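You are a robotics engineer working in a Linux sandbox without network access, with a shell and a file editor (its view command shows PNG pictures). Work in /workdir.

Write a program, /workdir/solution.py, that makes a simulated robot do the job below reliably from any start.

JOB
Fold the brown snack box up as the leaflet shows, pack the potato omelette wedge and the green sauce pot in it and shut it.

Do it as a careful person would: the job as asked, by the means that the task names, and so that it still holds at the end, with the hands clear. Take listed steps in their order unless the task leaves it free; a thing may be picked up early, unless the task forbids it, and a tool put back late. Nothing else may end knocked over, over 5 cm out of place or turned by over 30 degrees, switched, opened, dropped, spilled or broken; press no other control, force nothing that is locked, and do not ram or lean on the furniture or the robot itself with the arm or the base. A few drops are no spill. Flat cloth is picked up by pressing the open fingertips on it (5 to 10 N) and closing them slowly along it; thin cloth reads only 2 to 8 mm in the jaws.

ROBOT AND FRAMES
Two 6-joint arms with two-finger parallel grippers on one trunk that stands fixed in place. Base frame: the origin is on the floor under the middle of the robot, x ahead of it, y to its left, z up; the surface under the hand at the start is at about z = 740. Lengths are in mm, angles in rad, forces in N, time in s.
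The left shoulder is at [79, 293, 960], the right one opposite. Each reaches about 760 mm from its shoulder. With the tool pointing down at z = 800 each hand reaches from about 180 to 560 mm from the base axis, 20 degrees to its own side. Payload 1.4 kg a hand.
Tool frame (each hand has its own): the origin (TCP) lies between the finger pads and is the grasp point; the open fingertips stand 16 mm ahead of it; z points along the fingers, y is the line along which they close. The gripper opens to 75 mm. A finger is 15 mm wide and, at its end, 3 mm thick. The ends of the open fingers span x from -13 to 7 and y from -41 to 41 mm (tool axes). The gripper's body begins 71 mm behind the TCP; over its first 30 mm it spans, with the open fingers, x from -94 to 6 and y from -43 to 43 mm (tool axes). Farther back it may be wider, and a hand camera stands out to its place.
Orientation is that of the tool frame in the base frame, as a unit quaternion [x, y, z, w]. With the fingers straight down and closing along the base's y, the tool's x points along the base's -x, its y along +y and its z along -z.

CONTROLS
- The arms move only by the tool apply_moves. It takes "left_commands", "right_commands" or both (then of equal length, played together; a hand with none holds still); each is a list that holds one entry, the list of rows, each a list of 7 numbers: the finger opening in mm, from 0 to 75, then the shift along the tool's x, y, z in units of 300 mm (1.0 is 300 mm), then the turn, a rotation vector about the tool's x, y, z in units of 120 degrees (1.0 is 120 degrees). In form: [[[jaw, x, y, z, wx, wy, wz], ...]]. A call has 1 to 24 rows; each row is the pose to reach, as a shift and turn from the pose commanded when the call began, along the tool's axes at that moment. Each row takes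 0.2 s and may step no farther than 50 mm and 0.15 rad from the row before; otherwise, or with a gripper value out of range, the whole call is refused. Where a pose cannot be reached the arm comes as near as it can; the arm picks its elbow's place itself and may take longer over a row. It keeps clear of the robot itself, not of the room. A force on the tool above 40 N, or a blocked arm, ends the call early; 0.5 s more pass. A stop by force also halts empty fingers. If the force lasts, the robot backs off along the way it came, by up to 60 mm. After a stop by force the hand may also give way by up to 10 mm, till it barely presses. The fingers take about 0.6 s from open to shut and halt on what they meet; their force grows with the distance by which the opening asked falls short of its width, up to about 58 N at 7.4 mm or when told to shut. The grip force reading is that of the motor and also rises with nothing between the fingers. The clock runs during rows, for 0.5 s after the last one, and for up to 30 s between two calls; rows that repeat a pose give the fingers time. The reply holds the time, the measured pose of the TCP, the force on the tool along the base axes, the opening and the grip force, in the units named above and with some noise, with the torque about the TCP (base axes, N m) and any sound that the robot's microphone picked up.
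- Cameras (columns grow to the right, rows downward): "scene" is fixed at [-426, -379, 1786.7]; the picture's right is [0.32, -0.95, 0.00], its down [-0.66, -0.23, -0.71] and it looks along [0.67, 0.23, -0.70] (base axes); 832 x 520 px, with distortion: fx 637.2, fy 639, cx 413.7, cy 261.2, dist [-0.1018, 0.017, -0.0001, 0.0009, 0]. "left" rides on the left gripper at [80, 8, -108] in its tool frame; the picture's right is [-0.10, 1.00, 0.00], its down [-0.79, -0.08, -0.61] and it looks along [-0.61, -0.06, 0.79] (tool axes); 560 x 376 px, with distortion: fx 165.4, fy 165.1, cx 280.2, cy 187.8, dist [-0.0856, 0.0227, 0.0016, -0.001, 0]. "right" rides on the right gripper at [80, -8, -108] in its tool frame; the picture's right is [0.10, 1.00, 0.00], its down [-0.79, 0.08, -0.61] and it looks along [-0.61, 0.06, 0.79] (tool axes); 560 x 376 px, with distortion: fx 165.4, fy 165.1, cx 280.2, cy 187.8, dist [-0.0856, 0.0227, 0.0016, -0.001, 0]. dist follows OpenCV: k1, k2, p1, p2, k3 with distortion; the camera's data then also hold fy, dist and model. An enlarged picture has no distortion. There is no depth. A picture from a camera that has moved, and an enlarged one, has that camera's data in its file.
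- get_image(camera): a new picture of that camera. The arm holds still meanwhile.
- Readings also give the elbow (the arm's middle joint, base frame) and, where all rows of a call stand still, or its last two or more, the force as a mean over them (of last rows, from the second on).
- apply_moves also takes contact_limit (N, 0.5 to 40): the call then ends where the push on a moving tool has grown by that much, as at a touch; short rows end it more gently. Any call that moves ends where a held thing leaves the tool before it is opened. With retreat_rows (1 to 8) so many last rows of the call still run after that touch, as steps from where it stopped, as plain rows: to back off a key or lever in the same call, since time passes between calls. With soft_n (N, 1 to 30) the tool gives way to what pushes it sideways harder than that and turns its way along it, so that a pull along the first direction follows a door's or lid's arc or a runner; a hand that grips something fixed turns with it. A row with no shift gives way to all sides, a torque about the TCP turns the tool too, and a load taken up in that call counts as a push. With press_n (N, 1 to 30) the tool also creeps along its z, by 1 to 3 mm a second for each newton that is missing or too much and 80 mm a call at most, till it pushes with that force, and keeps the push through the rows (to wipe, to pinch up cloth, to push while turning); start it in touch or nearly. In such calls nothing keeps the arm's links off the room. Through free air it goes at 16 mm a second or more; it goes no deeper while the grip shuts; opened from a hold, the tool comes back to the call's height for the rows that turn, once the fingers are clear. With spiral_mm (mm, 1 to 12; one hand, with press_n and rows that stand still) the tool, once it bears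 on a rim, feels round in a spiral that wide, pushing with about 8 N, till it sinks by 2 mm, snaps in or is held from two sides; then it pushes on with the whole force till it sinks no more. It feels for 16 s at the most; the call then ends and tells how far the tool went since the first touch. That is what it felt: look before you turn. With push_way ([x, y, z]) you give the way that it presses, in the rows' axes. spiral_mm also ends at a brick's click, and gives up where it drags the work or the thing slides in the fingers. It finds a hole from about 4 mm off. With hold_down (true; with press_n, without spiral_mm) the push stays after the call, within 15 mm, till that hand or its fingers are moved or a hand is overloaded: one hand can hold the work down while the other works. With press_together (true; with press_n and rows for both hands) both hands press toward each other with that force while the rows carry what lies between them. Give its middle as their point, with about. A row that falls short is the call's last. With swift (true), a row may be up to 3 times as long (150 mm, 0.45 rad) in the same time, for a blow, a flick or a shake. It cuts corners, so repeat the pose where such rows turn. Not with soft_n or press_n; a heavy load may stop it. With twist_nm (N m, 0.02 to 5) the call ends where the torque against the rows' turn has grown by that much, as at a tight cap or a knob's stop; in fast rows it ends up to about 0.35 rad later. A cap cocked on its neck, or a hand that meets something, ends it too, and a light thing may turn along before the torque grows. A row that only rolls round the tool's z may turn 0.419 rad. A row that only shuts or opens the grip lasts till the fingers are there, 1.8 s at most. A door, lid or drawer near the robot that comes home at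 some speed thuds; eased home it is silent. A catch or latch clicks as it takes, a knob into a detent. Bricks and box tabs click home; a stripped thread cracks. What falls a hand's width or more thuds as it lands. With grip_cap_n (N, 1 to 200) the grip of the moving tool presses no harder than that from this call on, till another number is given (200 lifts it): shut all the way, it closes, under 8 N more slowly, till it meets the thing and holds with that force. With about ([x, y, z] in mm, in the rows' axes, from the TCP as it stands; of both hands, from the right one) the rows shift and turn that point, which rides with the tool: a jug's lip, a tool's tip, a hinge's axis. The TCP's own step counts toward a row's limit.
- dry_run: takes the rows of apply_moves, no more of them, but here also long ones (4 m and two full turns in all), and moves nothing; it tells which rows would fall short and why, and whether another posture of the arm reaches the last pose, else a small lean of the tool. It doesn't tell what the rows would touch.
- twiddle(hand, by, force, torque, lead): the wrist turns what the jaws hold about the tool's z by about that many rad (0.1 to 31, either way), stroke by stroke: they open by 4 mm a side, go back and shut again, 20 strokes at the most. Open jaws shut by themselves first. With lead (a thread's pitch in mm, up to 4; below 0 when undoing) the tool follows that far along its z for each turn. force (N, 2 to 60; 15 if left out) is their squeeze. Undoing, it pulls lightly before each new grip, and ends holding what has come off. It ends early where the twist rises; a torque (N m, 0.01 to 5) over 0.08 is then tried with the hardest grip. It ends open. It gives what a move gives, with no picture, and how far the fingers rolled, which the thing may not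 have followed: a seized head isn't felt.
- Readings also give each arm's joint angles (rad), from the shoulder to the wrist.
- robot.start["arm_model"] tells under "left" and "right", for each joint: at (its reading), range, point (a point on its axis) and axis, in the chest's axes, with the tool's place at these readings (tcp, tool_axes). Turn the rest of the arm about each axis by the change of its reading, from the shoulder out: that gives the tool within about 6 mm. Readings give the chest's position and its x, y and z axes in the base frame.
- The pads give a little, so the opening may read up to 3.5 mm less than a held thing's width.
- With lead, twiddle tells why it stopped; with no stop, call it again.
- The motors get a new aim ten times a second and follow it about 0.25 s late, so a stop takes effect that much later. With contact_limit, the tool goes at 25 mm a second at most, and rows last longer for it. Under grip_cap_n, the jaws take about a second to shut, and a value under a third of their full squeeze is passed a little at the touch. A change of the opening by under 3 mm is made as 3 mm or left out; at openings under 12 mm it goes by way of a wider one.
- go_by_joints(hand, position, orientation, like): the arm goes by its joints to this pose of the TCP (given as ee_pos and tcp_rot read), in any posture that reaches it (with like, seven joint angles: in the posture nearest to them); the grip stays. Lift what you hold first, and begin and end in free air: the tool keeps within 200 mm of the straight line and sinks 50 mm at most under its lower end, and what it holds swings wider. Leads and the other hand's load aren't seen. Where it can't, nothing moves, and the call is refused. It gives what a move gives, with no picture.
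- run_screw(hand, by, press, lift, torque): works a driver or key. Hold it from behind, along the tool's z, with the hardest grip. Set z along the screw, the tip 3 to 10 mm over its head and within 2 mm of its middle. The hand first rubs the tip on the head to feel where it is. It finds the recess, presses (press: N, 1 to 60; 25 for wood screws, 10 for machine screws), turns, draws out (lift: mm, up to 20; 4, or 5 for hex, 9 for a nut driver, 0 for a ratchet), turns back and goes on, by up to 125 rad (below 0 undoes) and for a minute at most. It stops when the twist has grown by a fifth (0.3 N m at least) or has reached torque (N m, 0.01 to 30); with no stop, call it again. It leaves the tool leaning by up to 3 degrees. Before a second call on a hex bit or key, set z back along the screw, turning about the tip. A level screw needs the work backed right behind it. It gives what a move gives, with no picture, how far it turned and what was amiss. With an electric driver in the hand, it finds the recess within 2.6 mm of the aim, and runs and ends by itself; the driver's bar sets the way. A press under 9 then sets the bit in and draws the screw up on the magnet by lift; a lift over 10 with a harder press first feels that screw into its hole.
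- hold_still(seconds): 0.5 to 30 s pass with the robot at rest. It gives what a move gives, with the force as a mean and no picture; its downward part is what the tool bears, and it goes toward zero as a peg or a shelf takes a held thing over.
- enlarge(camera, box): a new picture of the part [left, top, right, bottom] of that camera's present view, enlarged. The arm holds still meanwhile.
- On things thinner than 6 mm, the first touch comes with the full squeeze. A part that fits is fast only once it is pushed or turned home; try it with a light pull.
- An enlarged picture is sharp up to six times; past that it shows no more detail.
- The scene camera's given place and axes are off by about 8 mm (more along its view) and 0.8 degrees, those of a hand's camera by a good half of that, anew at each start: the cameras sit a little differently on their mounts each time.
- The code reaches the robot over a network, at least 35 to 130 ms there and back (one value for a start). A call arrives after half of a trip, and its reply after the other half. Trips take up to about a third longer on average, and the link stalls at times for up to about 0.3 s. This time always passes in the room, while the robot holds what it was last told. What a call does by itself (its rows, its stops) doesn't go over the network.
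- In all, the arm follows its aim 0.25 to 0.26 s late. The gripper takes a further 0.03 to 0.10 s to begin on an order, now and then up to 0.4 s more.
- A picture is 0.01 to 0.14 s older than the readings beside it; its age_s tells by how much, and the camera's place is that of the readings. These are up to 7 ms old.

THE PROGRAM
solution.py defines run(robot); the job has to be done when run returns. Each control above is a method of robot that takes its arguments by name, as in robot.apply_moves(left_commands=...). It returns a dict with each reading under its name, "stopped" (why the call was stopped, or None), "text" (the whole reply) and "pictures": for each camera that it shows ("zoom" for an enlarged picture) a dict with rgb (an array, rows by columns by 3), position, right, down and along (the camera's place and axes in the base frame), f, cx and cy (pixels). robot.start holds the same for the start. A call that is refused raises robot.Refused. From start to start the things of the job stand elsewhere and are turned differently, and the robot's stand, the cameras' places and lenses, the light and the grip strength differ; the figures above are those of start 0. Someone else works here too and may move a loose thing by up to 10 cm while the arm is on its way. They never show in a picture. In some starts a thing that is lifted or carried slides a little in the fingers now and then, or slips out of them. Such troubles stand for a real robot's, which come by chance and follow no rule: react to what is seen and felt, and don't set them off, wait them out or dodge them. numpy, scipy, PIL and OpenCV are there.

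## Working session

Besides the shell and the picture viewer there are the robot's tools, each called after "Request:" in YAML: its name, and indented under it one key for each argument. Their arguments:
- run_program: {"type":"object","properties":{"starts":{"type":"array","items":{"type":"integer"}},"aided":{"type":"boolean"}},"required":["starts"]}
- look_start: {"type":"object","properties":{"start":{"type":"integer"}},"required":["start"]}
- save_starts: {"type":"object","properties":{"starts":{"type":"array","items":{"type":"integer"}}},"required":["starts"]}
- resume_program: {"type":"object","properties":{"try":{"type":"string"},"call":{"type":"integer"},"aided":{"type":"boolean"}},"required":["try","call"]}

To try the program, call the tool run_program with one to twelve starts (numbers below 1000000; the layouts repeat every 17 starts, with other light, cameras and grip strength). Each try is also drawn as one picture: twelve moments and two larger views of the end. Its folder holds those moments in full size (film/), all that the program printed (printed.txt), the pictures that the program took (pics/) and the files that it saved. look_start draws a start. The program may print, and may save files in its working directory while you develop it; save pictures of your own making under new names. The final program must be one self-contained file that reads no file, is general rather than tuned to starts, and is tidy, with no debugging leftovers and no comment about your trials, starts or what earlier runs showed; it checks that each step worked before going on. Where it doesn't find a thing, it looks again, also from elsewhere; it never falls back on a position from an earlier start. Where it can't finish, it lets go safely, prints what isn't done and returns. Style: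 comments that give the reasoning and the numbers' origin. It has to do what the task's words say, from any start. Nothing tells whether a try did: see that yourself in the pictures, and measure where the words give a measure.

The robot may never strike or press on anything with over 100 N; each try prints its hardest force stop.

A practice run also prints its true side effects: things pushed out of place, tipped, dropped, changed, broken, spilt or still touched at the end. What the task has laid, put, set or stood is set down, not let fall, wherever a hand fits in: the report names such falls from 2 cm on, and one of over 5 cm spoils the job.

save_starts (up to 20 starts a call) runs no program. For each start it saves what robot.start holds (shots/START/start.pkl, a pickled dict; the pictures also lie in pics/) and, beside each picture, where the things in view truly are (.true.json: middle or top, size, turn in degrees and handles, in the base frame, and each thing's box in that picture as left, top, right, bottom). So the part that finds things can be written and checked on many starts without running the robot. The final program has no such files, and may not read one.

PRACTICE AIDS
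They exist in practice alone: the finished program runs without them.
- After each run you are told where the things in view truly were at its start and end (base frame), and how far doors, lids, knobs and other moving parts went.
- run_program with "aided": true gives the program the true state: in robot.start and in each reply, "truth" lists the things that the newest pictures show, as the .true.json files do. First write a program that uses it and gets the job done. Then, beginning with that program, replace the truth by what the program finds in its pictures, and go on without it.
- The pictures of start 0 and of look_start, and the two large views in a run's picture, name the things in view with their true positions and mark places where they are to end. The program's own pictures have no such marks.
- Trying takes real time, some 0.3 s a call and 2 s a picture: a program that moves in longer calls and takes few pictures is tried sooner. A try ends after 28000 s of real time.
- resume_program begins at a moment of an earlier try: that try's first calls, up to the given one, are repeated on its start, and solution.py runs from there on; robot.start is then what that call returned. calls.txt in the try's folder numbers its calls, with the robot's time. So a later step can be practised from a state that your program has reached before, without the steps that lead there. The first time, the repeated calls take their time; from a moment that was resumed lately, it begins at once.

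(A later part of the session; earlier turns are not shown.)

```bash
cd /workdir/src; cat e_strokes.py
```

```text
# ------------------------------------------------------------------ strokes, all in the box frame

FRONT_WALL = 'front', 'top', 'inner', 'ear+', 'ear-'  # the layers of the finished front wall
X_WAY, Y_WAY = np.eye(3)[:2]


def pointing(roll):
    """Fingers straight down, with the camera's side toward that bearing."""
    return axes(-UP, [cosd(roll), sind(roll), 0])


def level(rolls, leans):
    """Orientations that lean only about the closing direction, so that both fingertips stay at one height."""
    return np.array([pointing(roll) @ turn(y=lean) for roll in rolls for lean in {*leans, *np.negative(leans)}])


def leaning(*leans):
    return np.array([turn(lean * sind(way), -lean * cosd(way)) @ pointing(roll) for lean in leans
                     for way in range(0, 360 if lean else 1, 30) for roll in range(0, 360, 30)])


# Leaning by more than about 46 degrees puts the gripper's body on the table.
ANY = leaning(0, 12, 24, 36, 46)
LEVEL = level(range(0, 360, 15), (0, 15, 28, 40))


def lean(T):
    return np.degrees(np.arccos(np.clip(-T[..., 2, 2], -1, 1)))


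def lowest(R):
    """How far the shut fingertips' lowest corner lies under their middle."""
    return 5.5 * abs(R[..., 2, 0]) + 1.5 * abs(R[..., 2, 1])


def above(point, R, floor):
    """Poses at a point, raised where needed so that the fingertips stay above that height."""
    T = pose(point, R)
    T[..., 2, 3] = np.maximum(T[..., 2, 3], floor + lowest(R))
    return T


def finger_edges(T, jaw):
    """Points on the long edges of both fingers, 31 on each, 2 mm apart from the tip back."""
    z = np.arange(0, 62, 2.0)
    thick, far, near = np.interp(z, [0, 30, 72], [2, 7, 23]), -np.interp(z, [0, 45, 62], [5, 45, 65]), 6 + 0 * z
    return apply(T, np.concatenate([np.c_[x, side * (jaw / 2 + y), -z] for side in (1, -1)
                                    for x, y in ((near, thick), (far, .6 * thick), (near, 0 * z), (far, 0 * z))]))


def to_touch(T, jaw, name, angles, way):
    """Slide poses along a way till the fingers just touch the panel's outside; and how far up the finger."""
    frame = panel_frames(angles)[name]
    X, local = apply(inv(frame), finger_edges(T, jaw)), way @ frame[:3, :3]
    slide = -X[..., 2] / local[2]
    spot = X[..., :2] + slide[..., None] * local[:2]
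    slide[~((spot > OUTLINES[name].min(0) - 1) & (spot < OUTLINES[name].max(0) + 1)).all(-1)] = -99
    far = slide.max(-1)
    return shift(T, np.where(far > -99, far, 0)[..., None] * way), slide.argmax(-1) % 31 * 2.0


def holds(spots, states, jaw=50, R=LEVEL):
    """Open fingertips come down on a flat panel and pin it to the table."""
    T = np.concatenate([above([x, y, 0], R, CARD) for x, y in spots])
    return Strokes([shift(T, 75 * UP)] + [T] * (len(states) - 1), jaw, states, cost=.1 * lean(T))


def slides(angles):
    """Upright fingers meet the card with their pads, which grip it a little better than the table does.

    The narrower the panel under them, the more easily it turns; so both stand along a narrow one if they can.
    """
    narrow = [(x, y, 90) for y in (-93, 93) for x in (0, -30, 30)] + [(0, -267, 90), (112, 0, 0), (-112, 0, 0)]
    options = [(x, y, roll + k + side, abs(k) / 15) for x, y, roll in narrow for k in range(-30, 31, 15) for side in (0, 180)]
    options += [(0, y, roll, 5) for y in (0, -180) for roll in range(0, 360, 15)]
    T = np.array([pose([x, y, CARD], pointing(roll)) for x, y, roll, _ in options])
    return Strokes([shift(T, 75 * UP), T], 70, [angles] * 2, cost=[option[3] for option in options])


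def wall_handles(name, *states, side=0):
    """The fingers take a standing wall by its upper half, and leave along themselves when the creases are as last given.

    With a side, the hand keeps to that end of the front wall and leans out over it.
    """
    if name == 'front':
        R, spots = level((0, 180), (0, 20, 33, 45)), [(x, 59.5, 37) for x in (-50, -35, -20, 0, 20, 35, 50) if x * side >= 0]
        R = R[R[:, 0, 2] * side < -.5] if side else R
    else:
        sign = 1 if name == 'wall+' else -1
        R = turn(y=sign * (90 - states[0][name])) @ level((90, -90), (0, 15, 28, 40))
        spots = apply(panel_frames(states[0])[name], [(117 * sign, y, CARD / 2) for y in (-35, -10, 15, 30)])
    T = np.concatenate([pose(spot, R) for spot in spots])
    steps = [shift(T, 55 * UP), shift(T, 28 * UP)] + [T] * len(states) + [T @ pose(-k * UP) for k in (25, 50)]
    return Strokes(steps, 32, [states[0]] * 2 + [*states] + [states[-1]] * 2, FRONT_WALL if name == 'front' else (name,), .1 * lean(T))


def pinches(name, angles, tilt):
    """One open finger beside the panel's edge and one behind its crease; then the hand tips up about the latter."""
    crease, width = crease_frame(name)
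    # The inner wall's bend is shared by two creases, so it needs more of it to stay up.
    tops = (46, 42) if name == 'inner' and angles['ear+'] < 45 else (46, 42, 37, 31, 25)
    options = [(y, roll, top) for y in (0, -25, 25) for roll in (90, -90) for top in tops]
    paths = []
    for y, roll, top in options:
        T = pose([width + 3.5 - 37.5, y, CARD / 2], turn(y=tilt) @ pointing(roll))
        paths.append([shift(T, 75 * UP), T] + [about([width - 66, y, 0], [0, -rad(k), 0]) @ T for k in (top / 2, top)])
    return Strokes(np.swapaxes(crease @ np.array(paths), 0, 1), 75, [angles] * 4, (name,),
                   [abs(y) / 25 + (46 - top) / 3 for y, _, top in options])


def fold_pose(name, angles, along, R):
    """Shut fingertips behind a panel, a little under its free edge; and the way out of the panel there."""
    crease, width = crease_frame(name)
    crease, angle = panel_frames(angles)[PANELS[name][0]] @ crease, angles[name]
    radial, bite = np.array([cosd(angle), 0, sind(angle)]), np.interp(angle, [15, 55, 90], [8, 10, 15])
    point = apply(crease, [0, along, CARD / 2] + width * radial - bite * (UP if angle < 80 else radial))
    out = crease[:3, :3] @ ([1, 0, 0] if angle < 115 else [sind(angle), 0, -cosd(angle)])
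    return to_touch(above(point, R, 2), 0, name, angles, out)[0], out


def folds(name, angles, along, peak):
    """The fingertips slide under a lifted panel's edge and push it over; their flank must not overhang that edge."""
    out = crease_frame(name)[0][:3, 0]
    X = finger_edges(above([0, 0, -99], ANY, 0), 0)
    overhang = np.subtract(*(np.where(X[..., 2] < z, -X @ out, -99).max(1) for z in (16, 4)))
    R, overhang = ANY[overhang < 2.6], overhang[overhang < 2.6]
    states = [{**angles, name: k} for k in np.maximum([0, 0, 50, 90, 125, peak], angles[name])]
    T = [fold_pose(name, state, along, R)[0] for state in states]
    return Strokes([shift(T[0], 60 * UP + 15 * out)] + T[1:], 0, states, (name,), .05 * lean(R) + 2 * overhang)


def ear_pose(name, angles, R):
    """Shut fingertips behind an ear, low down: higher up they would lean over it and jam it."""
    frame = panel_frames(angles)[name]
    out = unit(-frame[:3, 2] * [1, 1, 0])
    return *to_touch(pose(apply(frame, [105 if name == 'ear+' else -105, 101.6, 0]), R), 0, name, angles, out), out


def ear_pushes(name, angles, peak):
    states = [{**angles, name: k} for k in np.maximum([-99, -99, 30, 70, 110, peak], angles[name])]
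    T, up_finger, out = zip(*(ear_pose(name, state, ANY) for state in states))
    return Strokes([shift(T[0], 60 * UP + 12 * out[0]), *T[1:]], 0, states, (name,),
                   .05 * lean(ANY) + .1 * np.mean(up_finger, 0))


def wall_grips(name, angles):
    """The fingers come down astride a side wall, to the table, and hold it 2 degrees short of upright."""
    side = 1 if name == 'wall+' else -1
    R = turn(y=2 * side) @ level((90, -90), (0, 15, 28, 40))
    T = np.concatenate([above([81 * side, y, 0], R, CARD) for y in (-42, -25)])
    return Strokes([shift(T, 75 * UP), T], 36, [angles] * 2, (name,), .1 * lean(T))


def front_path(angles, x, roll, sideways):
    """The rear fingertip leads the inner wall up, over the ears and down, while the other comes before the front wall.

    Gives (pose, jaw, way out of the inner wall, angles) for each step. The hand ends leaning sideways by that much.
    """
    front, bend = min(angles['front'], 80), angles['top'] + angles['inner']
    upright = min(max(bend + 10, 40), 150)
    steps = [(f, np.interp(f, [front, 84], [bend, upright])) for f in np.linspace(front, 84, 15)]
    steps += [(np.interp(b, [55, 90, 135, 170], [84, 76, 76, 82]), b) for b in np.linspace(upright, 167, 15)[1:]]
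    path = []
    for f, b in steps:
        state = {**angles, 'front': f, 'top': min(b / 4, 20), 'inner': b - min(b / 4, 20)}
        state.update({ear: max(angles[ear], f) for ear in ('ear+', 'ear-')})
        frame, total = panel_frames(state)['inner'], f + b
        point, out = apply(frame, [x, 129 + np.interp(total, [20, 100], [48, 42]), 0]), -frame[:3, 2]
        R = turn(x=-np.interp(total, [60, 120, 170], [48, 40, 0])) @ pointing(roll)
        R = R @ turn(y=sideways * np.interp(total, [60, 170], [0, 1]))
        if total < 180:
            jaw = np.interp(point[2], [45, 95], [0, 52]) if b <= upright else 52
        else:
            jaw = apply(frame, [0, 129, 0])[1] + 11 - point[1]
        jaw *= jaw >= 12  # the gripper makes smaller openings by way of a wide one
        if total < 50:
            out = unit([0, 1, -total / 50])
            point[2] = max(point[2] - np.interp(total, [20, 50], [10, 0]), 3 + lowest(R))
        T = pose(point + R[:, 1] * np.sign(R[1, 1]) * jaw / 2, R)
        T = to_touch(T, jaw, 'inner', state, out)[0] if total < 180 else shift(T, lowest(R) * UP)
        if front + bend > 125 and b <= upright:
            # An inner wall that is already over gives no purchase, so here the front finger raises the front wall.
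            frame, jaw = panel_frames(state)['front'], 66
            R, out = turn(x=f - 88) @ pointing(roll) @ turn(y=sideways), -frame[:3, 2]
            T = pose(apply(frame, [x, 112, -2]) - R[:, 1] * np.sign(R[1, 1]) * jaw / 2, R)
        path.append((T, jaw, out, state))
    return path


def front_strokes(angles, x):
    """The last step is the grip on the front wall, beside which the other hand needs room."""
    options = [(x, roll, sideways) for roll in (0, 180) for sideways in (0, 12, -12, 23, -23, 33, -33)]
    paths = [front_path(angles, *option)[::4] for option in options]
    T = [np.array([path[k][0] for path in paths]) for k in range(len(paths[0]))]
    _, jaws, _, states = zip(*paths[0])
    grip = T[-1].copy()
    grip[:, 1, 3] = 59.5
    return Strokes([shift(T[0], [0, 25, 60]), *T, grip], [0, *jaws, 6], [angles, *states, states[-1]], FRONT_WALL,
                   [abs(sideways) / 8 for *_, sideways in options], options)


def ridge_presses(angles, x):
    """The flat end of the shut fingers on the front wall's ridge, sloping so that it cannot slip off outward."""
    tilts = [(inward, sideways, roll) for inward in (10, 20, 30) for sideways in range(-30, 31, 10) for roll in (90, -90)]
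    T = pose([x, 58, 67], np.array([turn(x=a) @ turn(y=b) @ pointing(roll) for a, b, roll in tilts]))
    state = {**angles, 'front': 90, 'top': 54, 'inner': 126}
    return Strokes([shift(T, 40 * UP), T], 0, [state] * 2, FRONT_WALL + ('wall+', 'wall-'),
                   [abs(a - 20) / 3 + abs(b) / 10 for a, b, _ in tilts])


def flap_lifts(angles):
    """The standing flap is the handle by which the lid comes off the table."""
    leans = [0, 15, -15, 30, -30] * 2
    grips = pose([0, -271, CARD / 2], np.array([axes(Y_WAY, X_WAY * (1 if k < 5 else -1)) @ turn(y=a) for k, a in enumerate(leans)]))
    states = [{**angles, 'back': max(b, angles['back']), 'lid': b / 2 or angles['lid'], 'flap': angles['flap'] - .7 * b}
              for b in (0, 0, 6, 12, 18)]
    T = [panel_frames(state)['flap'] @ grips for state in states]
    return Strokes([shift(T[0], 60 * UP)] + T[1:], 30, states, ('flap', 'lid'), np.abs(leans) / 10)


def lid_pose(angles, R, along):
    """Shut fingertips on the lid's outside, that far from its crease; while it is low, under its far end."""
    frame = panel_frames(angles)['lid']
    point, out = apply(frame, [0, -124 - along, 0]), -frame[:3, 2]
    if angles['back'] + angles['lid'] < 60:
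        point, out = apply(frame, [0, -241, 0]) - 18 * UP, -Y_WAY
    return *to_touch(above(point, R, 3), 0, 'lid', angles, out), out


def lid_raises(angles):
    """Pushed from behind, the back wall's crease yields before the lid's and stops at 91 degrees."""
    stages = [(0, 0, 85)] * 2 + [(16, 8, 85), (30, 13, 85), (48, 15, 85), (70, 12, 64), (95, 10, 40)]
    states = [{**angles, 'back': back, 'lid': lid} if back > angles['back'] else angles for back, lid, _ in stages]
    T, up_finger, _ = zip(*(lid_pose(state, ANY, stage[2]) for state, stage in zip(states, stages)))
    return Strokes([shift(T[0], [0, -45, 20]), *T[1:]], 0, states, ('flap', 'lid'), .2 * np.mean(up_finger, 0) + .03 * lean(ANY))


def flap_hooks(angles, x):
    """The fingers come down before the flap's edge and draw it back, so that it does not hang over the opening."""
    R = ANY[lean(ANY) < 30]
    X = finger_edges(pose([0, 0, 0], R), 0)
    flank = -np.where(abs(X[..., 2] - 25) < 4, X[..., 1], 99).min(1)
    states = [{**angles, 'back': min(k, angles['back'])} for k in (99, 99, 99, 78, 68, 66 - angles['lid'] / 2)]
    T = [pose(apply(panel_frames(state)['flap'], [x, -294.6, CARD / 2]) - 25 * UP + np.outer(flank, Y_WAY), R) for state in states]
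    return Strokes([shift(T[0], [0, 12, 45]), shift(T[1], [0, 12, 0]), *T[2:]], 0, states, ('flap',), .2 * flank + .03 * lean(R))


def lid_presses(angles):
    """Shut fingertips press the lid down, 90 from its crease, until it is 2 degrees past level."""
    states = [angles] + [{**angles, 'lid': lid} for lid in np.linspace(angles['lid'], 182 - angles['back'], 4)]
    T, up_finger, _ = zip(*(lid_pose(state, ANY, 90) for state in states))
    return Strokes([shift(T[0], 45 * UP), *T[1:]], 0, states, ('lid', 'flap', 'back', 'wall+', 'wall-'),
                   .4 * np.mean(up_finger, 0) + .1 * lean(ANY))


def front_stops(*states):
    """Shut fingertips stand before the front wall, so that the box cannot slide away from a push on its lid."""
    R = ANY[ANY[:, 1, 2] < 0]
    T = np.concatenate([to_touch(pose([x, 66, 50], R), 0, 'front', states[0], Y_WAY)[0] for x in (0, -20, 20)])
    return Strokes([shift(T, [0, 25, 25])] + [T] * len(states), 0, [states[0], *states], FRONT_WALL,
                   abs(T[:, 0, 3]) / 8 + 8 * (T[:, 1, 2] + 1))


def corner_pose(angles, x, on_lid, on_flap, side, sideways):
    """One fingertip on the lid and one on the flap, that far from their crease.

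    Gives the pose, the opening, and the direction from the rear fingertip to the front one.
    """
    frames = panel_frames(angles)
    rear, front = apply(frames['lid'], [x, on_lid - 241, 0]), apply(frames['flap'], [x, -on_flap - 241, 0])
    across = unit(front - rear)
    return pose((rear + front) / 2, axes(np.cross(across, X_WAY), side * X_WAY) @ turn(y=sideways)), norm(front - rear), across


def corner_leads(angles):
    """Fingers astride the flap's crease lead it forward until the back wall stands and the lid slopes by 33 degrees."""
    states = [{**angles, 'back': min(total - angles['lid'], 91), 'lid': max(total - 91, angles['lid']), 'flap': 120}
              for total in np.linspace(angles['back'] + angles['lid'], 124, 6)]
    options = [(x, *spots, side, sideways) for x in (0, -20, 20) for spots in ((26, 30), (23, 32))
               for side in (1, -1) for sideways in (0, 15, -15, 30, -30)]
    T = np.array([[corner_pose(state, *option)[0] for option in options] for state in states])
    return Strokes([T[0] @ pose(-55 * UP), *T, T[-1] @ pose(-55 * UP)], 29, [angles, *states, states[-1]], ('lid', 'flap'),
                   [abs(x) / 8 + (26 - on_lid) + abs(sideways) / 10 for x, on_lid, _, _, sideways in options])


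def corner_path(angles, *option):
    """Squeeze the flap's crease to 130 degrees and lead it down until its edge is 20 mm below the front wall's top."""
    states = [{**angles, 'lid': lid, 'flap': 130} for lid in np.linspace(angles['lid'], 166 - angles['back'], 7)]
    T, jaws, across = zip(*(corner_pose(state, *option) for state in states))
    astride = shift(T[0], (25 - jaws[0] / 2) * across[0])
    # The front fingertip lets the flap swing forward and does not sink meanwhile, since the wall is just below it.
    free = shift(T[-1], (jaws[0] - 50) / 2 * across[-1] + [0, 16, 4])
    tucked = {**states[-1], 'flap': angles['flap']}
    return ([astride @ pose(-50 * UP), astride, *T, free, free @ pose(-45 * UP)], [62, 62, *jaws, 50, 50],
            [angles, angles, *states, tucked, tucked])


def corner_pinches(angles):
    """With the rear fingertip farther from the crease the hand leans less at the end, but its grip is less even."""
    options = [(x, *spots, side, sideways) for x in (0, -25, 25) for spots in ((26, 26), (29, 25), (32, 24))
               for side in (1, -1) for sideways in (0, 15, -15, 30, -30)]
    paths = [corner_path(angles, *option) for option in options]
    return Strokes(np.swapaxes([path[0] for path in paths], 0, 1), paths[0][1], paths[0][2], ('lid', 'flap') + FRONT_WALL,
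                   [abs(x) / 12 + abs(on_lid - 29) / 2 + abs(sideways) / 10 for x, on_lid, _, _, sideways in options], options)


def grasps(name):
    """Hand poses in a thing's frame: the fingertips 4 mm above its underside, across the wedge's straight sides."""
    rolls, height = (range(0, 360, 15), 22) if name == 'pot' else ((0, 15, -15, 180, 195, 165), 13)
    R = level(rolls, (0, 15, 28, 36, 44, 50))
    return pose(height * UP - R[:, :, 2] * ((height - 4 - lowest(R)) / R[:, 2, 2])[:, None], R)


def rakes(top, way, angles):
    """Shut fingertips on a thing's top draw it along; with the camera to one side they can lean and reach farthest."""
    T = above(top, leaning(36, 46, 54, 61), top[2])
    return Strokes([shift(T, 50 * UP), T, shift(T, way), shift(T, way + 50 * UP)], 0, [angles] * 4, cost=.05 * lean(T))
```

```bash
cd /workdir/src; cat c_room.py b_arm.py
```

```text
# ------------------------------------------------------------------ keeping clear

def fine_hand():
    """The gripper as spheres: x, y, z, radius, and the share of the opening that moves each along y."""
    spheres = []
    # A finger tapers: for each depth behind its tip, its thickness, its far side in x and a count.
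    for z, thick, side, count in ((-2, 2.4, -6, 3), (-8, 3.2, -11, 3), (-15, 4.2, -18, 3), (-23, 5.6, -25, 4),
                                  (-32, 7.5, -33, 4), (-43, 11.5, -43, 4), (-56, 17, -58, 4), (-74, 23, -92, 5)):
        spheres += [(x, s * thick / 2, z, thick / 2, s / 2) for s in (1, -1)
                    for x in np.linspace(side + thick / 2, 6 - thick / 2, count)]
    spheres += [(x, y, -97, 14, 0) for x in (-82, -44, -6) for y in (-32, 0, 32)]  # rail
    spheres += [(-44, 0, z, 31, 0) for z in (-125, -155, -190)]  # motor
    spheres += [(x, 0, -138, 7, 0) for x in (5, 25, 45, 65)] + [(90, 0, -136, 26, 0)]  # camera on its stalk
    return np.array(spheres)


FINE = fine_hand()
FINGERS = FINE[:, 4] != 0
COARSE = np.array([(x, s * y, z, r, s / 2) for s in (1, -1)
                   for x, y, z, r in ((0, 1, -4, 7), (-6, 2, -20, 13), (-15, 4, -38, 21), (-26, 8, -58, 30))]
                  + [(x, y, -88, 25, 0) for x in (-72, -16) for y in (-22, 22)]
                  + [(-44, 0, z, 33, 0) for z in (-125, -155, -190)] + [(45, 0, -138, 15, 0), (90, 0, -136, 26, 0)])
ARM_RADII = np.r_[COARSE[:, 3], 36, 36, 48, 38, 55, 52, 44, 38, 40]  # the hand, then the points of Arm.posture


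def hand_points(model, T, jaw):
    jaw = np.broadcast_to(jaw, T.shape[:-2])
    return apply(T, model[:, :3] + np.multiply.outer(jaw, model[:, 4])[..., None] * [0, 1, 0])


def arm_points(arm, T, jaw):
    return np.concatenate([hand_points(COARSE, T, jaw), arm.posture(T)[2]], -2)


def between_arms(X, Y):
    """The room between two arms, given as arm_points; the robot's own check needs 18 mm, as it misreads their places."""
    X, Y, radii = X.astype('f4'), Y.astype('f4'), ARM_RADII.astype('f4')
    squares = (X * X).sum(-1)[..., :, None] + (Y * Y).sum(-1)[..., None, :] - 2 * X @ np.swapaxes(Y, -1, -2)
    return (np.sqrt(np.maximum(squares, 0)) - radii[:, None] - radii).min((-1, -2)) - 18


def solid_distance(excess):
    """Distance from a solid, given how far points lie beyond each of its square faces."""
    return norm(np.maximum(excess, 0)) + np.minimum(excess.max(-1), 0)


def beam_distance(points):
    """The beam that carries the arms reaches out to x = 166, between z = 793 and 859."""
    return solid_distance(abs(points - [0, 0, 826]) - [166, 465, 33])


def footprint_distance(name, place, points):
    corners = apply(place, FOOTPRINT[name])[:, :2]
    outward = unit((np.roll(corners, -1, 0) - corners)[:, ::-1] * [1, -1])
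    return (points[..., :2] @ outward.T - (corners * outward).sum(1)).max(-1)


def box_room(T, jaw, angles, touch=()):
    """The room between hand poses in the box frame and the table or the panels that stand up.

    The fingers may meet the panels named in touch, and their ends may meet whatever lies flat.
    """
    X, radii = hand_points(FINE, T, jaw), FINE[:, 3]
    room = (X[..., 2] - radii)[..., FINE[:, 2] < -20].min(-1) + 2
    for name, frame in panel_frames(angles).items():
        if frame[2, 2] < .97 or abs(frame[2, 3]) > 30:
            use = ~FINGERS if name in touch else slice(None)
            room = np.minimum(room, (panel_distance(name, frame, X[..., use, :]) - radii[use]).min(-1) - 1)
    return room


def merit(room):
    """Room is welcome up to 15 mm, and a lack of it weighs heavily."""
    return np.minimum(room, 15) + .02 * np.minimum(room, 60) + 4 * np.minimum(room, 0)


def apart_merit(gap):
    return .5 * np.minimum(gap, 25) + 4 * np.minimum(gap, 0)


Plan = collections.namedtuple('Plan', 'merit room arm paths tag')


class Strokes:
    """Alternative paths for one hand in the box frame, given step by step with the creases' angles at each."""

    def __init__(self, steps, jaw, states, touch=(), cost=0, tags=None):
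        T = np.stack(steps, 1)
        jaw, cost = np.broadcast_to(jaw, T.shape[1]), np.broadcast_to(cost, len(T))
        keep, room = np.arange(len(T)), np.full(len(T), 99.0)
        for step, angles in enumerate(states):
            room = np.minimum(room, box_room(T[keep, step], jaw[step], angles, touch))
            good = room >= min(-6, room.max())
            keep, room = keep[good], room[good]
        # Some strokes are tight by their nature; the roomiest of them then counts as having enough.
        room = np.maximum(room, room * 10 / np.clip(room.max(), 1, 10))
        self.T, self.jaw, self.room, self.cost = T[keep], jaw, room, cost[keep]
        self.tags = [None if tags is None else tags[i] for i in keep]


class Planner(Rig):
    """Knows where things stand, and finds ways and strokes that keep clear of them."""

    def __init__(self, robot):
        super().__init__(robot)
        self.box = None
        self.angles = dict.fromkeys(CREASES, 0.0)
        self.things = {}  # name: pose of its underside
        self.leaflet = None  # pose of the middle of its lower edge, y toward its back
        self.edge = None  # the table's near edge: inward normal and offset

    def leaflet_distance(self, points):
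        """The leaflet is an A3 sheet that leans at 63 degrees on a prop 193 deep."""
        if self.leaflet is None:
            return np.full(points.shape[:-1], 999.0)
        x, y, z = np.moveaxis(apply(inv(self.leaflet), points), -1, 0)
        profile = np.maximum(np.maximum(.452 * z - .892 * y, .976 * (y - 193) + .217 * z), z - 265)
        return solid_distance(np.stack([profile, abs(x) - 210], -1))

    def inside_edge(self, points):
        return points[..., :2] @ self.edge[0] - self.edge[1]

    def room(self, arm, T, jaw, ignore=()):
        """For each pose, the room left by the robot itself, the leaflet and the loose things."""
        X = arm_points(arm, T, jaw)
        room = (np.minimum(beam_distance(X), self.leaflet_distance(X) - 4) - ARM_RADII).min(-1) - 6
        # The robot refuses to bring fingers, gripper and wrist nearer to its trunk than this.
        P = apply(T, [[0, 0, -16], [-44, 0, -90], [-44, 0, -182]])
        room = np.minimum(room, (P[..., 0] - [206, 246, 240] + np.maximum(P[..., 2] - 950, 0)).min(-1))
        for name, place in self.things.items():
            near = (norm(T[..., :3, 3] - place[:3, 3]) < 220) & (T[..., 2, 3] < TABLE + 80)
            if name not in ignore and near.any():
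                P = hand_points(FINE, T[near], np.broadcast_to(jaw, near.shape)[near])
                beyond = np.stack([footprint_distance(name, place, P), P[..., 2] - place[2, 3] - HEIGHT[name]], -1)
                room[near] = np.minimum(room[near], (solid_distance(beyond) - FINE[:, 3]).min(-1) - 3)
        return room

    def rate(self, arm, strokes, box, ignore=(), count=250):
        """The best choices among strokes for the box at that pose: their indices, room and merit."""
        T = box @ strokes.T
        q, spare, _ = arm.posture(T)
        flips = abs(np.diff(q, axis=1)).max((1, 2), initial=0) > 2.5
        room = np.where(flips, -99, np.minimum(strokes.room, spare.min(1)))
        order = np.argsort(strokes.cost - merit(room))[:3 * count]
        T, room = T[order], room[order]
        room = np.minimum(room, self.room(arm, T, strokes.jaw, ignore).min(1))
        # Fingertips that come down to the table's height need the table under them.
        tips = hand_points(COARSE[[0, 4]], T, strokes.jaw)
        room = np.minimum(room, np.where(tips[..., 2] < TABLE + 16, self.inside_edge(tips) - 8, 99).min((1, 2)))
        score = merit(room) - strokes.cost[order]
        best = np.argsort(-score)[:count]
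        return order[best], room[best], score[best]

    def plan(self, arm, box, lead, *others, ignore=(), effort=4):
        """Choose from lead for this arm and from each (strokes, steps of lead meanwhile) for the other arm."""
        index, room, score = self.rate(arm, lead, box, ignore, 10 * effort)
        X, chosen, mate = arm_points(arm, box @ lead.T[index], lead.jaw), [], self.other(arm)
        for strokes, meanwhile in others:
            if room.max() < -25:
                return Plan(-999, room.max(), arm, None, None)
            own, own_room, own_score = self.rate(mate, strokes, box, ignore, 120 * effort // strokes.T.shape[1])
            Y = arm_points(mate, box @ strokes.T[own, 1:], strokes.jaw[1:])
            gap = np.array([between_arms(x[meanwhile, None, None], Y).min((0, 2)) for x in X])
            total = own_score + apart_merit(gap)
            pick = total.argmax(1)
            score = score + total.max(1)
            room = np.minimum(room, np.minimum(own_room[pick], gap[np.arange(len(pick)), pick]))
            chosen.append(strokes.T[own[pick]])
        best = score.argmax()
        return Plan(score[best], room[best], arm, [lead.T[index[best]]] + [T[best] for T in chosen], lead.tags[index[best]])

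    def choose(self, arm, strokes):
        """The best of the strokes for one arm while the other stays where it is."""
        index, room, score = self.rate(arm, strokes, self.box)
        gap = self.from_other(arm, self.box @ strokes.T[index], strokes.jaw).min(1)
        best = np.argmax(score + apart_merit(gap))
        if min(room[best], gap[best]) < -8:
            raise Setback(f'the {arm.name} hand has no room')
        return strokes.T[index[best]]

    def from_other(self, arm, T, jaw):
        mate = self.other(arm)
        return between_arms(arm_points(arm, T, jaw), arm_points(mate, mate.aim, mate.jaw))

    def free_room(self, arm, T, jaw):
        """For each pose, the room left by everything, with nothing to be touched."""
        room = np.minimum(self.room(arm, T, jaw), self.from_other(arm, T, jaw))
        if self.box is not None:
            room = np.minimum(room, box_room(inv(self.box) @ T, jaw, self.angles))
        return room

    def raised(self, arm, inward=0, lift=-.1, elbow=1.55, wrist=1.45):
        """A pose given by its joints that has the fingertips above the leaflet's top (z = 1005)."""
        return arm.real(np.array([inward, lift, elbow, wrist, np.pi / 2, 0]), slack=0)[0]

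    def go_home(self, arm):
        if distance(arm.aim, self.raised(arm))[0] > 15:
            self.travel(arm, self.raised(arm))

    def way(self, arm, goal, jaw):
        """A way by the joints to the goal, straight if that is clear, else over and around; and its room."""
        def over(T, z, back=0):
            return shift(T, [*(arm.points[0] - T[:3, 3])[:2] * back, max(z - T[2, 3], 0)])

        home, best = self.raised(arm), None
        detours = [[]] + [[over(arm.aim, *v), over(goal, *v)] for v in ((860,), (930,), (900, .18), (980, .18), (1030,))]
        detours += [[home]] + [[over(arm.aim, *v), home, over(goal, *v)] for v in ((900,), (950, .18), (1030,))]
        for detour in detours:
            corners = np.clip(arm.posture(np.array([arm.aim, *detour, goal]))[0], arm.low + .03, arm.high - .03)
            corners[:, 2] = np.maximum(corners[:, 2], .5)  # keeps the elbow off its straight, singular pose
            path = []
            for q0, q1 in zip(corners, corners[1:]):
                count = math.ceil(abs((q1 - q0) * [1.6, 1.6, 1.2, 1, 1, 1]).max() / .12 + 1e-6)
                path += [arm.real(q0 + (q1 - q0) * (i + 1) / count, slack=0)[0] for i in range(count)]
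            path = np.array(path[:-1] + [goal])
            dip = min(arm.aim[2, 3], goal[2, 3]) - path[:, 2, 3].min()
            room = min(self.free_room(arm, path, max(jaw, arm.jaw)).min(), 25 - dip)
            if best is None or room > best[1] + 3:
                best = path, room
            if room > 12:
                break
        return best

    def travel(self, arm, goal, jaw=None, pace=1):
        jaw = arm.jaw if jaw is None else jaw
        path, room = self.way(arm, goal, jaw)
        if room < min(-6, self.free_room(arm, arm.aim[None], arm.jaw)[0]):
            raise Setback(f'the {arm.name} hand has no clear way')
        if not arm.anchored:
            self.anchor(arm)
        self.go(arm, [(T, jaw) for T in path], step=60 * pace, twist=.2 * pace)

    def withdraw(self, arm, length=80):
        """Leave the box by the straight way that keeps clearest of it."""
        ways = unit([UP, -arm.aim[:3, 2], UP - arm.aim[:3, 2]]
                    + [[cosd(a), sind(a), rise] for a in range(0, 360, 30) for rise in (.3, 1, 2.5)])
        T = pose(arm.aim[:3, 3] + length * ways[:, None] * np.linspace(.15, 1, 6)[:, None], arm.aim[:3, :3])
        room = np.minimum(self.free_room(arm, T, arm.jaw), arm.posture(T)[1])
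        self.go(arm, [T[np.argmax(merit(room).sum(1) + 6 * ways[:, 2]), -1]], hold=0)

# ------------------------------------------------------------------ the arms

JOINTS = [0, 1, 3, 4, 5, 6]  # the third of the seven readings is a joint that this arm lacks
TIP = pose([0, 0, 16])  # the fingertips from the TCP
CAMERA = pose([80, 0, -124])  # the hand camera from the fingertips
# The joints' servos: stiffness (N m per rad) and the lead that overcomes their friction (rad).
STIFFNESS = np.array([80, 80, 80, 10, 10, 10])
FRICTION = np.array([5, 11, 11, 7, 4, 5]) / 1000
# What the motor readings miss, as the hand cameras show it: bending (rad per N m), and play that
# is taken up against the last motion and by the arm's weight (rad).
BENDING = np.array([0, .52, .42, 6, 1.1, 0]) / 1000
PLAY = np.array([2.6, .74, .15, .43, 1, 1]) / 1000
SAG = np.array([0, 2.2, 0, 2.8, 3.8, 0]) / 1000
LINK_KG = np.array([1.47, .98, .47, .35, .6])
# The spread of the errors that are new at each start: joint zeros, the camera's mount (shift, turn)
# and the arm's foot (shift, tilt).
ERROR_SPREAD = np.array([.01, .01, .01, .03, .03, .05] + [4] * 3 + [.005] * 3 + [8, 4, 2.5, .004, .004, 1e-4])


class Arm:
    """Kinematics of one arm, its estimated errors, and what it was last told."""

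    def __init__(self, name, start):
        model, chest = start['arm_model'][name], np.array([0, 0, 960])
        self.name, self.side = name, 1 if name == 'left' else -1
        self.q0 = np.array(model['at'])[JOINTS]
        self.points = np.array(model['point'])[JOINTS] + chest
        self.axes = unit(np.array(model['axis'])[JOINTS])
        self.low, self.high = np.array(model['range'])[JOINTS].T
        self.tips0 = pose(model['tcp'] + chest, nearest_rotation(model['tool_axes'])) @ TIP
        self.errors = np.zeros(len(ERROR_SPREAD))
        self.view = self.card = None  # its camera's last picture, and the card's colour in that camera
        self.way = np.zeros(6)  # which way each joint last turned, -1 to 1
        self.read(start)
        self.jaw = self.opening
        self.restart()

    def read(self, reply):
        x, y, z, w = unit(reply[self.name + '_tcp_rot'])
        vector = unit([x, y, z]) * 2 * math.atan2(norm([x, y, z]), w)
        self.reading = pose(reply[self.name + '_ee_pos'], rot(vector)) @ TIP
        self.q = np.array(reply[self.name + '_joint angles'])[JOINTS]
        self.opening = reply[self.name + '_opening']

    def restart(self):
        """Go on from where the arm is."""
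        self.command, self.q_aim, self.aim = self.reading, self.q.copy(), self.tips()
        self.push, self.anchored = np.zeros(3), False

    def nominal(self, q):
        """The fingertips' pose and the joints' points and axes, as the robot reckons them."""
        R, t, points, axes_now = np.eye(3), np.zeros(3), np.empty((6, 3)), np.empty((6, 3))
        for i in range(6):
            points[i], axes_now[i] = R @ self.points[i] + t, R @ self.axes[i]
            R = R @ rot(self.axes[i] * (q[i] - self.q0[i]))
            t = points[i] - R @ self.points[i]
        return pose(t, R) @ self.tips0, points, axes_now

    def slack(self, q, way):
        """How far the links have turned beyond the motors."""
        T, P, A = self.nominal(q)
        centres = np.array([*(P[1:4] + P[2:5]) / 2, P[5], apply(T, [-35, 0, -106])])
        load = np.zeros(6)
        for i in range(1, 6):
            lever = LINK_KG[i - 1:] @ (centres[i - 1:] - P[i])
            load[i] = .00981 * (lever[0] * A[i, 1] - lever[1] * A[i, 0])
        return BENDING * load + SAG * np.tanh(load / .15) - PLAY * way

    def foot(self, errors):
        # The stand gives under the arm: on average 2 mm down and 0.015 rad of tilt.
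        return pose(errors[12:15] - 2 * UP) @ about(self.points[0], errors[15:] + [0, -.015, 0])

    def real(self, q, errors=None, slack=None):
        """As nominal, but where things truly are."""
        errors = self.errors if errors is None else errors
        T, P, A = self.nominal(q + errors[:6] + (self.slack(q, self.way) if slack is None else slack))
        T[:3, 3] -= 1.65 * (unit(P[2] - P[1]) + unit(P[3] - P[2]))  # both long links are that much short
        foot = self.foot(errors)
        return foot @ T, apply(foot, P), A @ foot[:3, :3].T

    def tips(self):
        """Where the fingertips are now."""
        return self.real(self.q)[0] @ inv(self.nominal(self.q)[0]) @ self.reading

    def joints_near(self, T, q):
        """Damped Newton steps from q to the joints for the true pose T; and the miss (1 rad as 200 mm)."""
        for _ in range(20):
            now, P, A = self.real(q)
            miss = np.r_[T[:3, 3] - now[:3, 3], 200 * rot_vector(T[:3, :3] @ now[:3, :3].T)]
            if norm(miss) < .05:
                break
            J = np.c_[np.cross(A, now[:3, 3] - P), 200 * A].T
            step = np.linalg.solve(J.T @ J + 25 * np.eye(6), J.T @ miss)
            q = np.clip(q + step * min(1, .5 / (abs(step).max() + 1e-9)), self.low, self.high)
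        return q, norm(miss)

    def command_for(self, q, push):
        """The pose to ask for so that the soft joints come to q and the fingertips push as given."""
        T, P, A = self.nominal(q)
        torque = np.cross(A, T[:3, 3] - P) @ push / 1000
        return self.nominal(q + self.way * FRICTION + torque / STIFFNESS)[0]

    def posture(self, T):
        """In closed form, for any array of poses: the joints, the reach to spare (mm), and points on the links.

        The lengths are those of the robot's arm model: upper arm, forearm and the wrist's offsets.
        """
        foot, shoulder, upper, fore = self.foot(self.errors), np.array([*self.points[0][:2], 960]), 262.3, 250.6
        T = inv(foot) @ T
        x, z = T[..., :3, 0], T[..., :3, 2]
        wrist = T[..., :3, 3] - 44 * x - 182.3 * z
        out = unit((wrist - shoulder) * [1, 1, 0])
        pitch = np.arctan2((z * out).sum(-1), z[..., 2]) % (2 * np.pi)
        swing = np.arcsin(np.clip((z * np.cross(UP, out)).sum(-1), -1, 1))
        link = np.cos(pitch)[..., None] * out - np.sin(pitch)[..., None] * UP
        roll = np.arctan2((x * np.cross(z, link)).sum(-1), (x * link).sum(-1))
        far = ((wrist - shoulder) * out).sum(-1) - 20 - 74 * np.sin(pitch)
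        high = wrist[..., 2] - shoulder[2] - 74 * np.cos(pitch)
        span = np.hypot(far, high)
        bend = np.arccos(np.clip((span ** 2 - upper ** 2 - fore ** 2) / (2 * upper * fore), -1, 1))
        lift = np.arctan2(far, high) - np.arctan2(fore * np.sin(bend), upper + fore * np.cos(bend))
        q = np.stack([-self.side * np.arctan2(out[..., 1], out[..., 0]), lift, bend + .24, pitch - lift - bend - .24,
                      np.pi / 2 + self.side * swing, -self.side * roll], -1) - self.errors[:6]
        spare = np.minimum(upper + fore - 6 - span, (np.minimum(q - self.low, self.high - q).min(-1) - .05) * 200)
        root = shoulder + 20 * out
        elbow = root + upper * (out * np.sin(lift)[..., None] + UP * np.cos(lift)[..., None])
        end = root + out * far[..., None] + UP * high[..., None]
        links = [wrist - 40 * link, wrist - 70 * link, end, (end + wrist) / 2 - 25 * link]
        links += [elbow + (end - elbow) * t for t in (0, .2, .4, .6, .8)]
        return q, spare, apply(foot, np.stack(links, -2))


class Rig:
    """Moves the arms along true poses."""

    def __init__(self, robot):
        self.robot, self.heard = robot, ''
        self.load = None  # while a thing is in the air: the arm, the thing, and the pose in which it was taken
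        self.arms = [Arm(name, robot.start) for name in HANDS]

    def other(self, arm):
        return self.arms[arm is self.arms[0]]

    def take(self, reply):
        self.heard += ' '.join(line for line in reply['text'].split('\n') if 'heard' in line)
        for arm in self.arms:
            arm.read(reply)

    def wait(self, seconds):
        self.take(self.robot.hold_still(seconds=seconds))

    def anchor(self, arm):
        """Rows count from the commanded pose, which is not reported; go_by_joints sets it to a known one."""
        T = arm.command @ inv(TIP)
        vector = rot_vector(T[:3, :3])
        quaternion = [*(unit(vector) * math.sin(norm(vector) / 2)).tolist(), math.cos(norm(vector) / 2)]
        try:
            self.take(self.robot.go_by_joints(hand=arm.name, position=T[:3, 3].tolist(), orientation=quaternion,
                                              like=np.insert(arm.q, 2, 0).tolist()))
        except self.robot.Refused:
            return
        arm.anchored = True

    def go(self, arm, path, **options):
        self.go_together({arm: path}, **options)

    def go_together(self, paths, step=20, twist=.1, hold=1, **options):
        """Follow paths of equal length. A waypoint is a pose, or (pose, jaw) or (pose, jaw, push).

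        A row takes 0.2 s, so step (mm) and twist (rad) set the speed; hold repeats the last row.
        """
        rows, before = {arm: [] for arm in paths}, {arm: (arm.aim, arm.q_aim, arm.push) for arm in paths}
        for waypoints in zip(*paths.values()):
            waypoints = [w if isinstance(w, tuple) else (w,) for w in waypoints]
            longest = np.max([distance(arm.aim, w[0]) for arm, w in zip(paths, waypoints)], 0)
            count = max(1, math.ceil((longest / [step, twist]).max() - .01))
            for arm, w in zip(paths, waypoints):
                jaw = w[1] if len(w) > 1 else arm.jaw
                push = w[2] if len(w) > 2 else np.zeros(3)
                for part in np.arange(1, count + 1) / count:
                    q, miss = arm.joints_near(between(arm.aim, w[0], part), arm.q_aim)
                    if miss > 25:
                        for own, state in before.items():
                            own.aim, own.q_aim, own.push = state
                        raise Setback(f'the {arm.name} hand cannot reach its way')
                    arm.way, arm.q_aim = np.clip(arm.way + (q - arm.q_aim) / .002, -1, 1), q
                    command = arm.command_for(q, arm.push + (push - arm.push) * part)
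                    rows[arm].append((command, arm.jaw + (jaw - arm.jaw) * part))
                arm.aim, arm.jaw, arm.push = w[0], jaw, push
        self.play(rows, hold, options)

    def play(self, rows, hold, options):
        """Cut the rows to the robot's limits (50 mm and 0.15 rad a row, 24 rows a call) and send them."""
        short, last = {arm: [] for arm in rows}, {arm: arm.command for arm in rows}
        for row in zip(*rows.values()):
            longest = np.max([distance(last[arm] @ inv(TIP), T @ inv(TIP)) for arm, (T, _) in zip(rows, row)], 0)
            count = max(1, math.ceil((longest / [46, .14]).max()))
            for arm, (T, jaw) in zip(rows, row):
                short[arm] += [(between(last[arm], T, (i + 1) / count), jaw) for i in range(count)]
                last[arm] = T
        for own in short.values():
            own += own[-1:] * hold
        size = math.ceil(len(own) / math.ceil(len(own) / 24))
        for first in range(0, len(own), size):
            stop = self.send({arm: own[first:first + size] for arm, own in short.items()}, options)
            if 'left the tool' in stop and not self.load:
                # That was only card sliding between the fingers. Both arms' commands were reset, so both go on.
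                done = first + int(re.search(r'row (\d+)', stop)[1]) - 1
                rest = {arm: short.get(arm, [(arm.command, arm.jaw)] * len(own))[done:] for arm in self.arms}
                for arm in self.arms:
                    arm.command, arm.anchored = arm.reading, False
                return self.play(rest, 0, options)
            if stop:
                self.load = None if 'left the tool' in stop else self.load
                # A stop sets both arms' commands to where they are; a pose out of reach only that of the arm concerned.
                for arm in rows if stop.startswith(('out of reach', 'refused')) else self.arms:
                    arm.restart()
                raise Setback(f'a move fell short ({stop})')

    def send(self, rows, options):
        """One call; gives the reason if it was cut short."""
        commands = {}
        for arm, own in rows.items():
            moves = [(TIP @ inv(arm.command) @ T @ inv(TIP), jaw) for T, jaw in own]
            commands[arm.name + '_commands'] = [[
                np.r_[np.clip(jaw, 0, 75), D[:3, 3] / 300, rot_vector(D[:3, :3]) / rad(120)].tolist()
                for D, jaw in moves]]
        try:
            reply = self.robot.apply_moves(**commands, **options)
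        except self.robot.Refused as why:
            return f'refused: {why}'
        self.take(reply)
        for arm, own in rows.items():
            arm.command = own[-1][0]
        return (reply['stopped'] or '').split(';')[0] or 'out of reach' * ('out of reach' in reply['text'])
```

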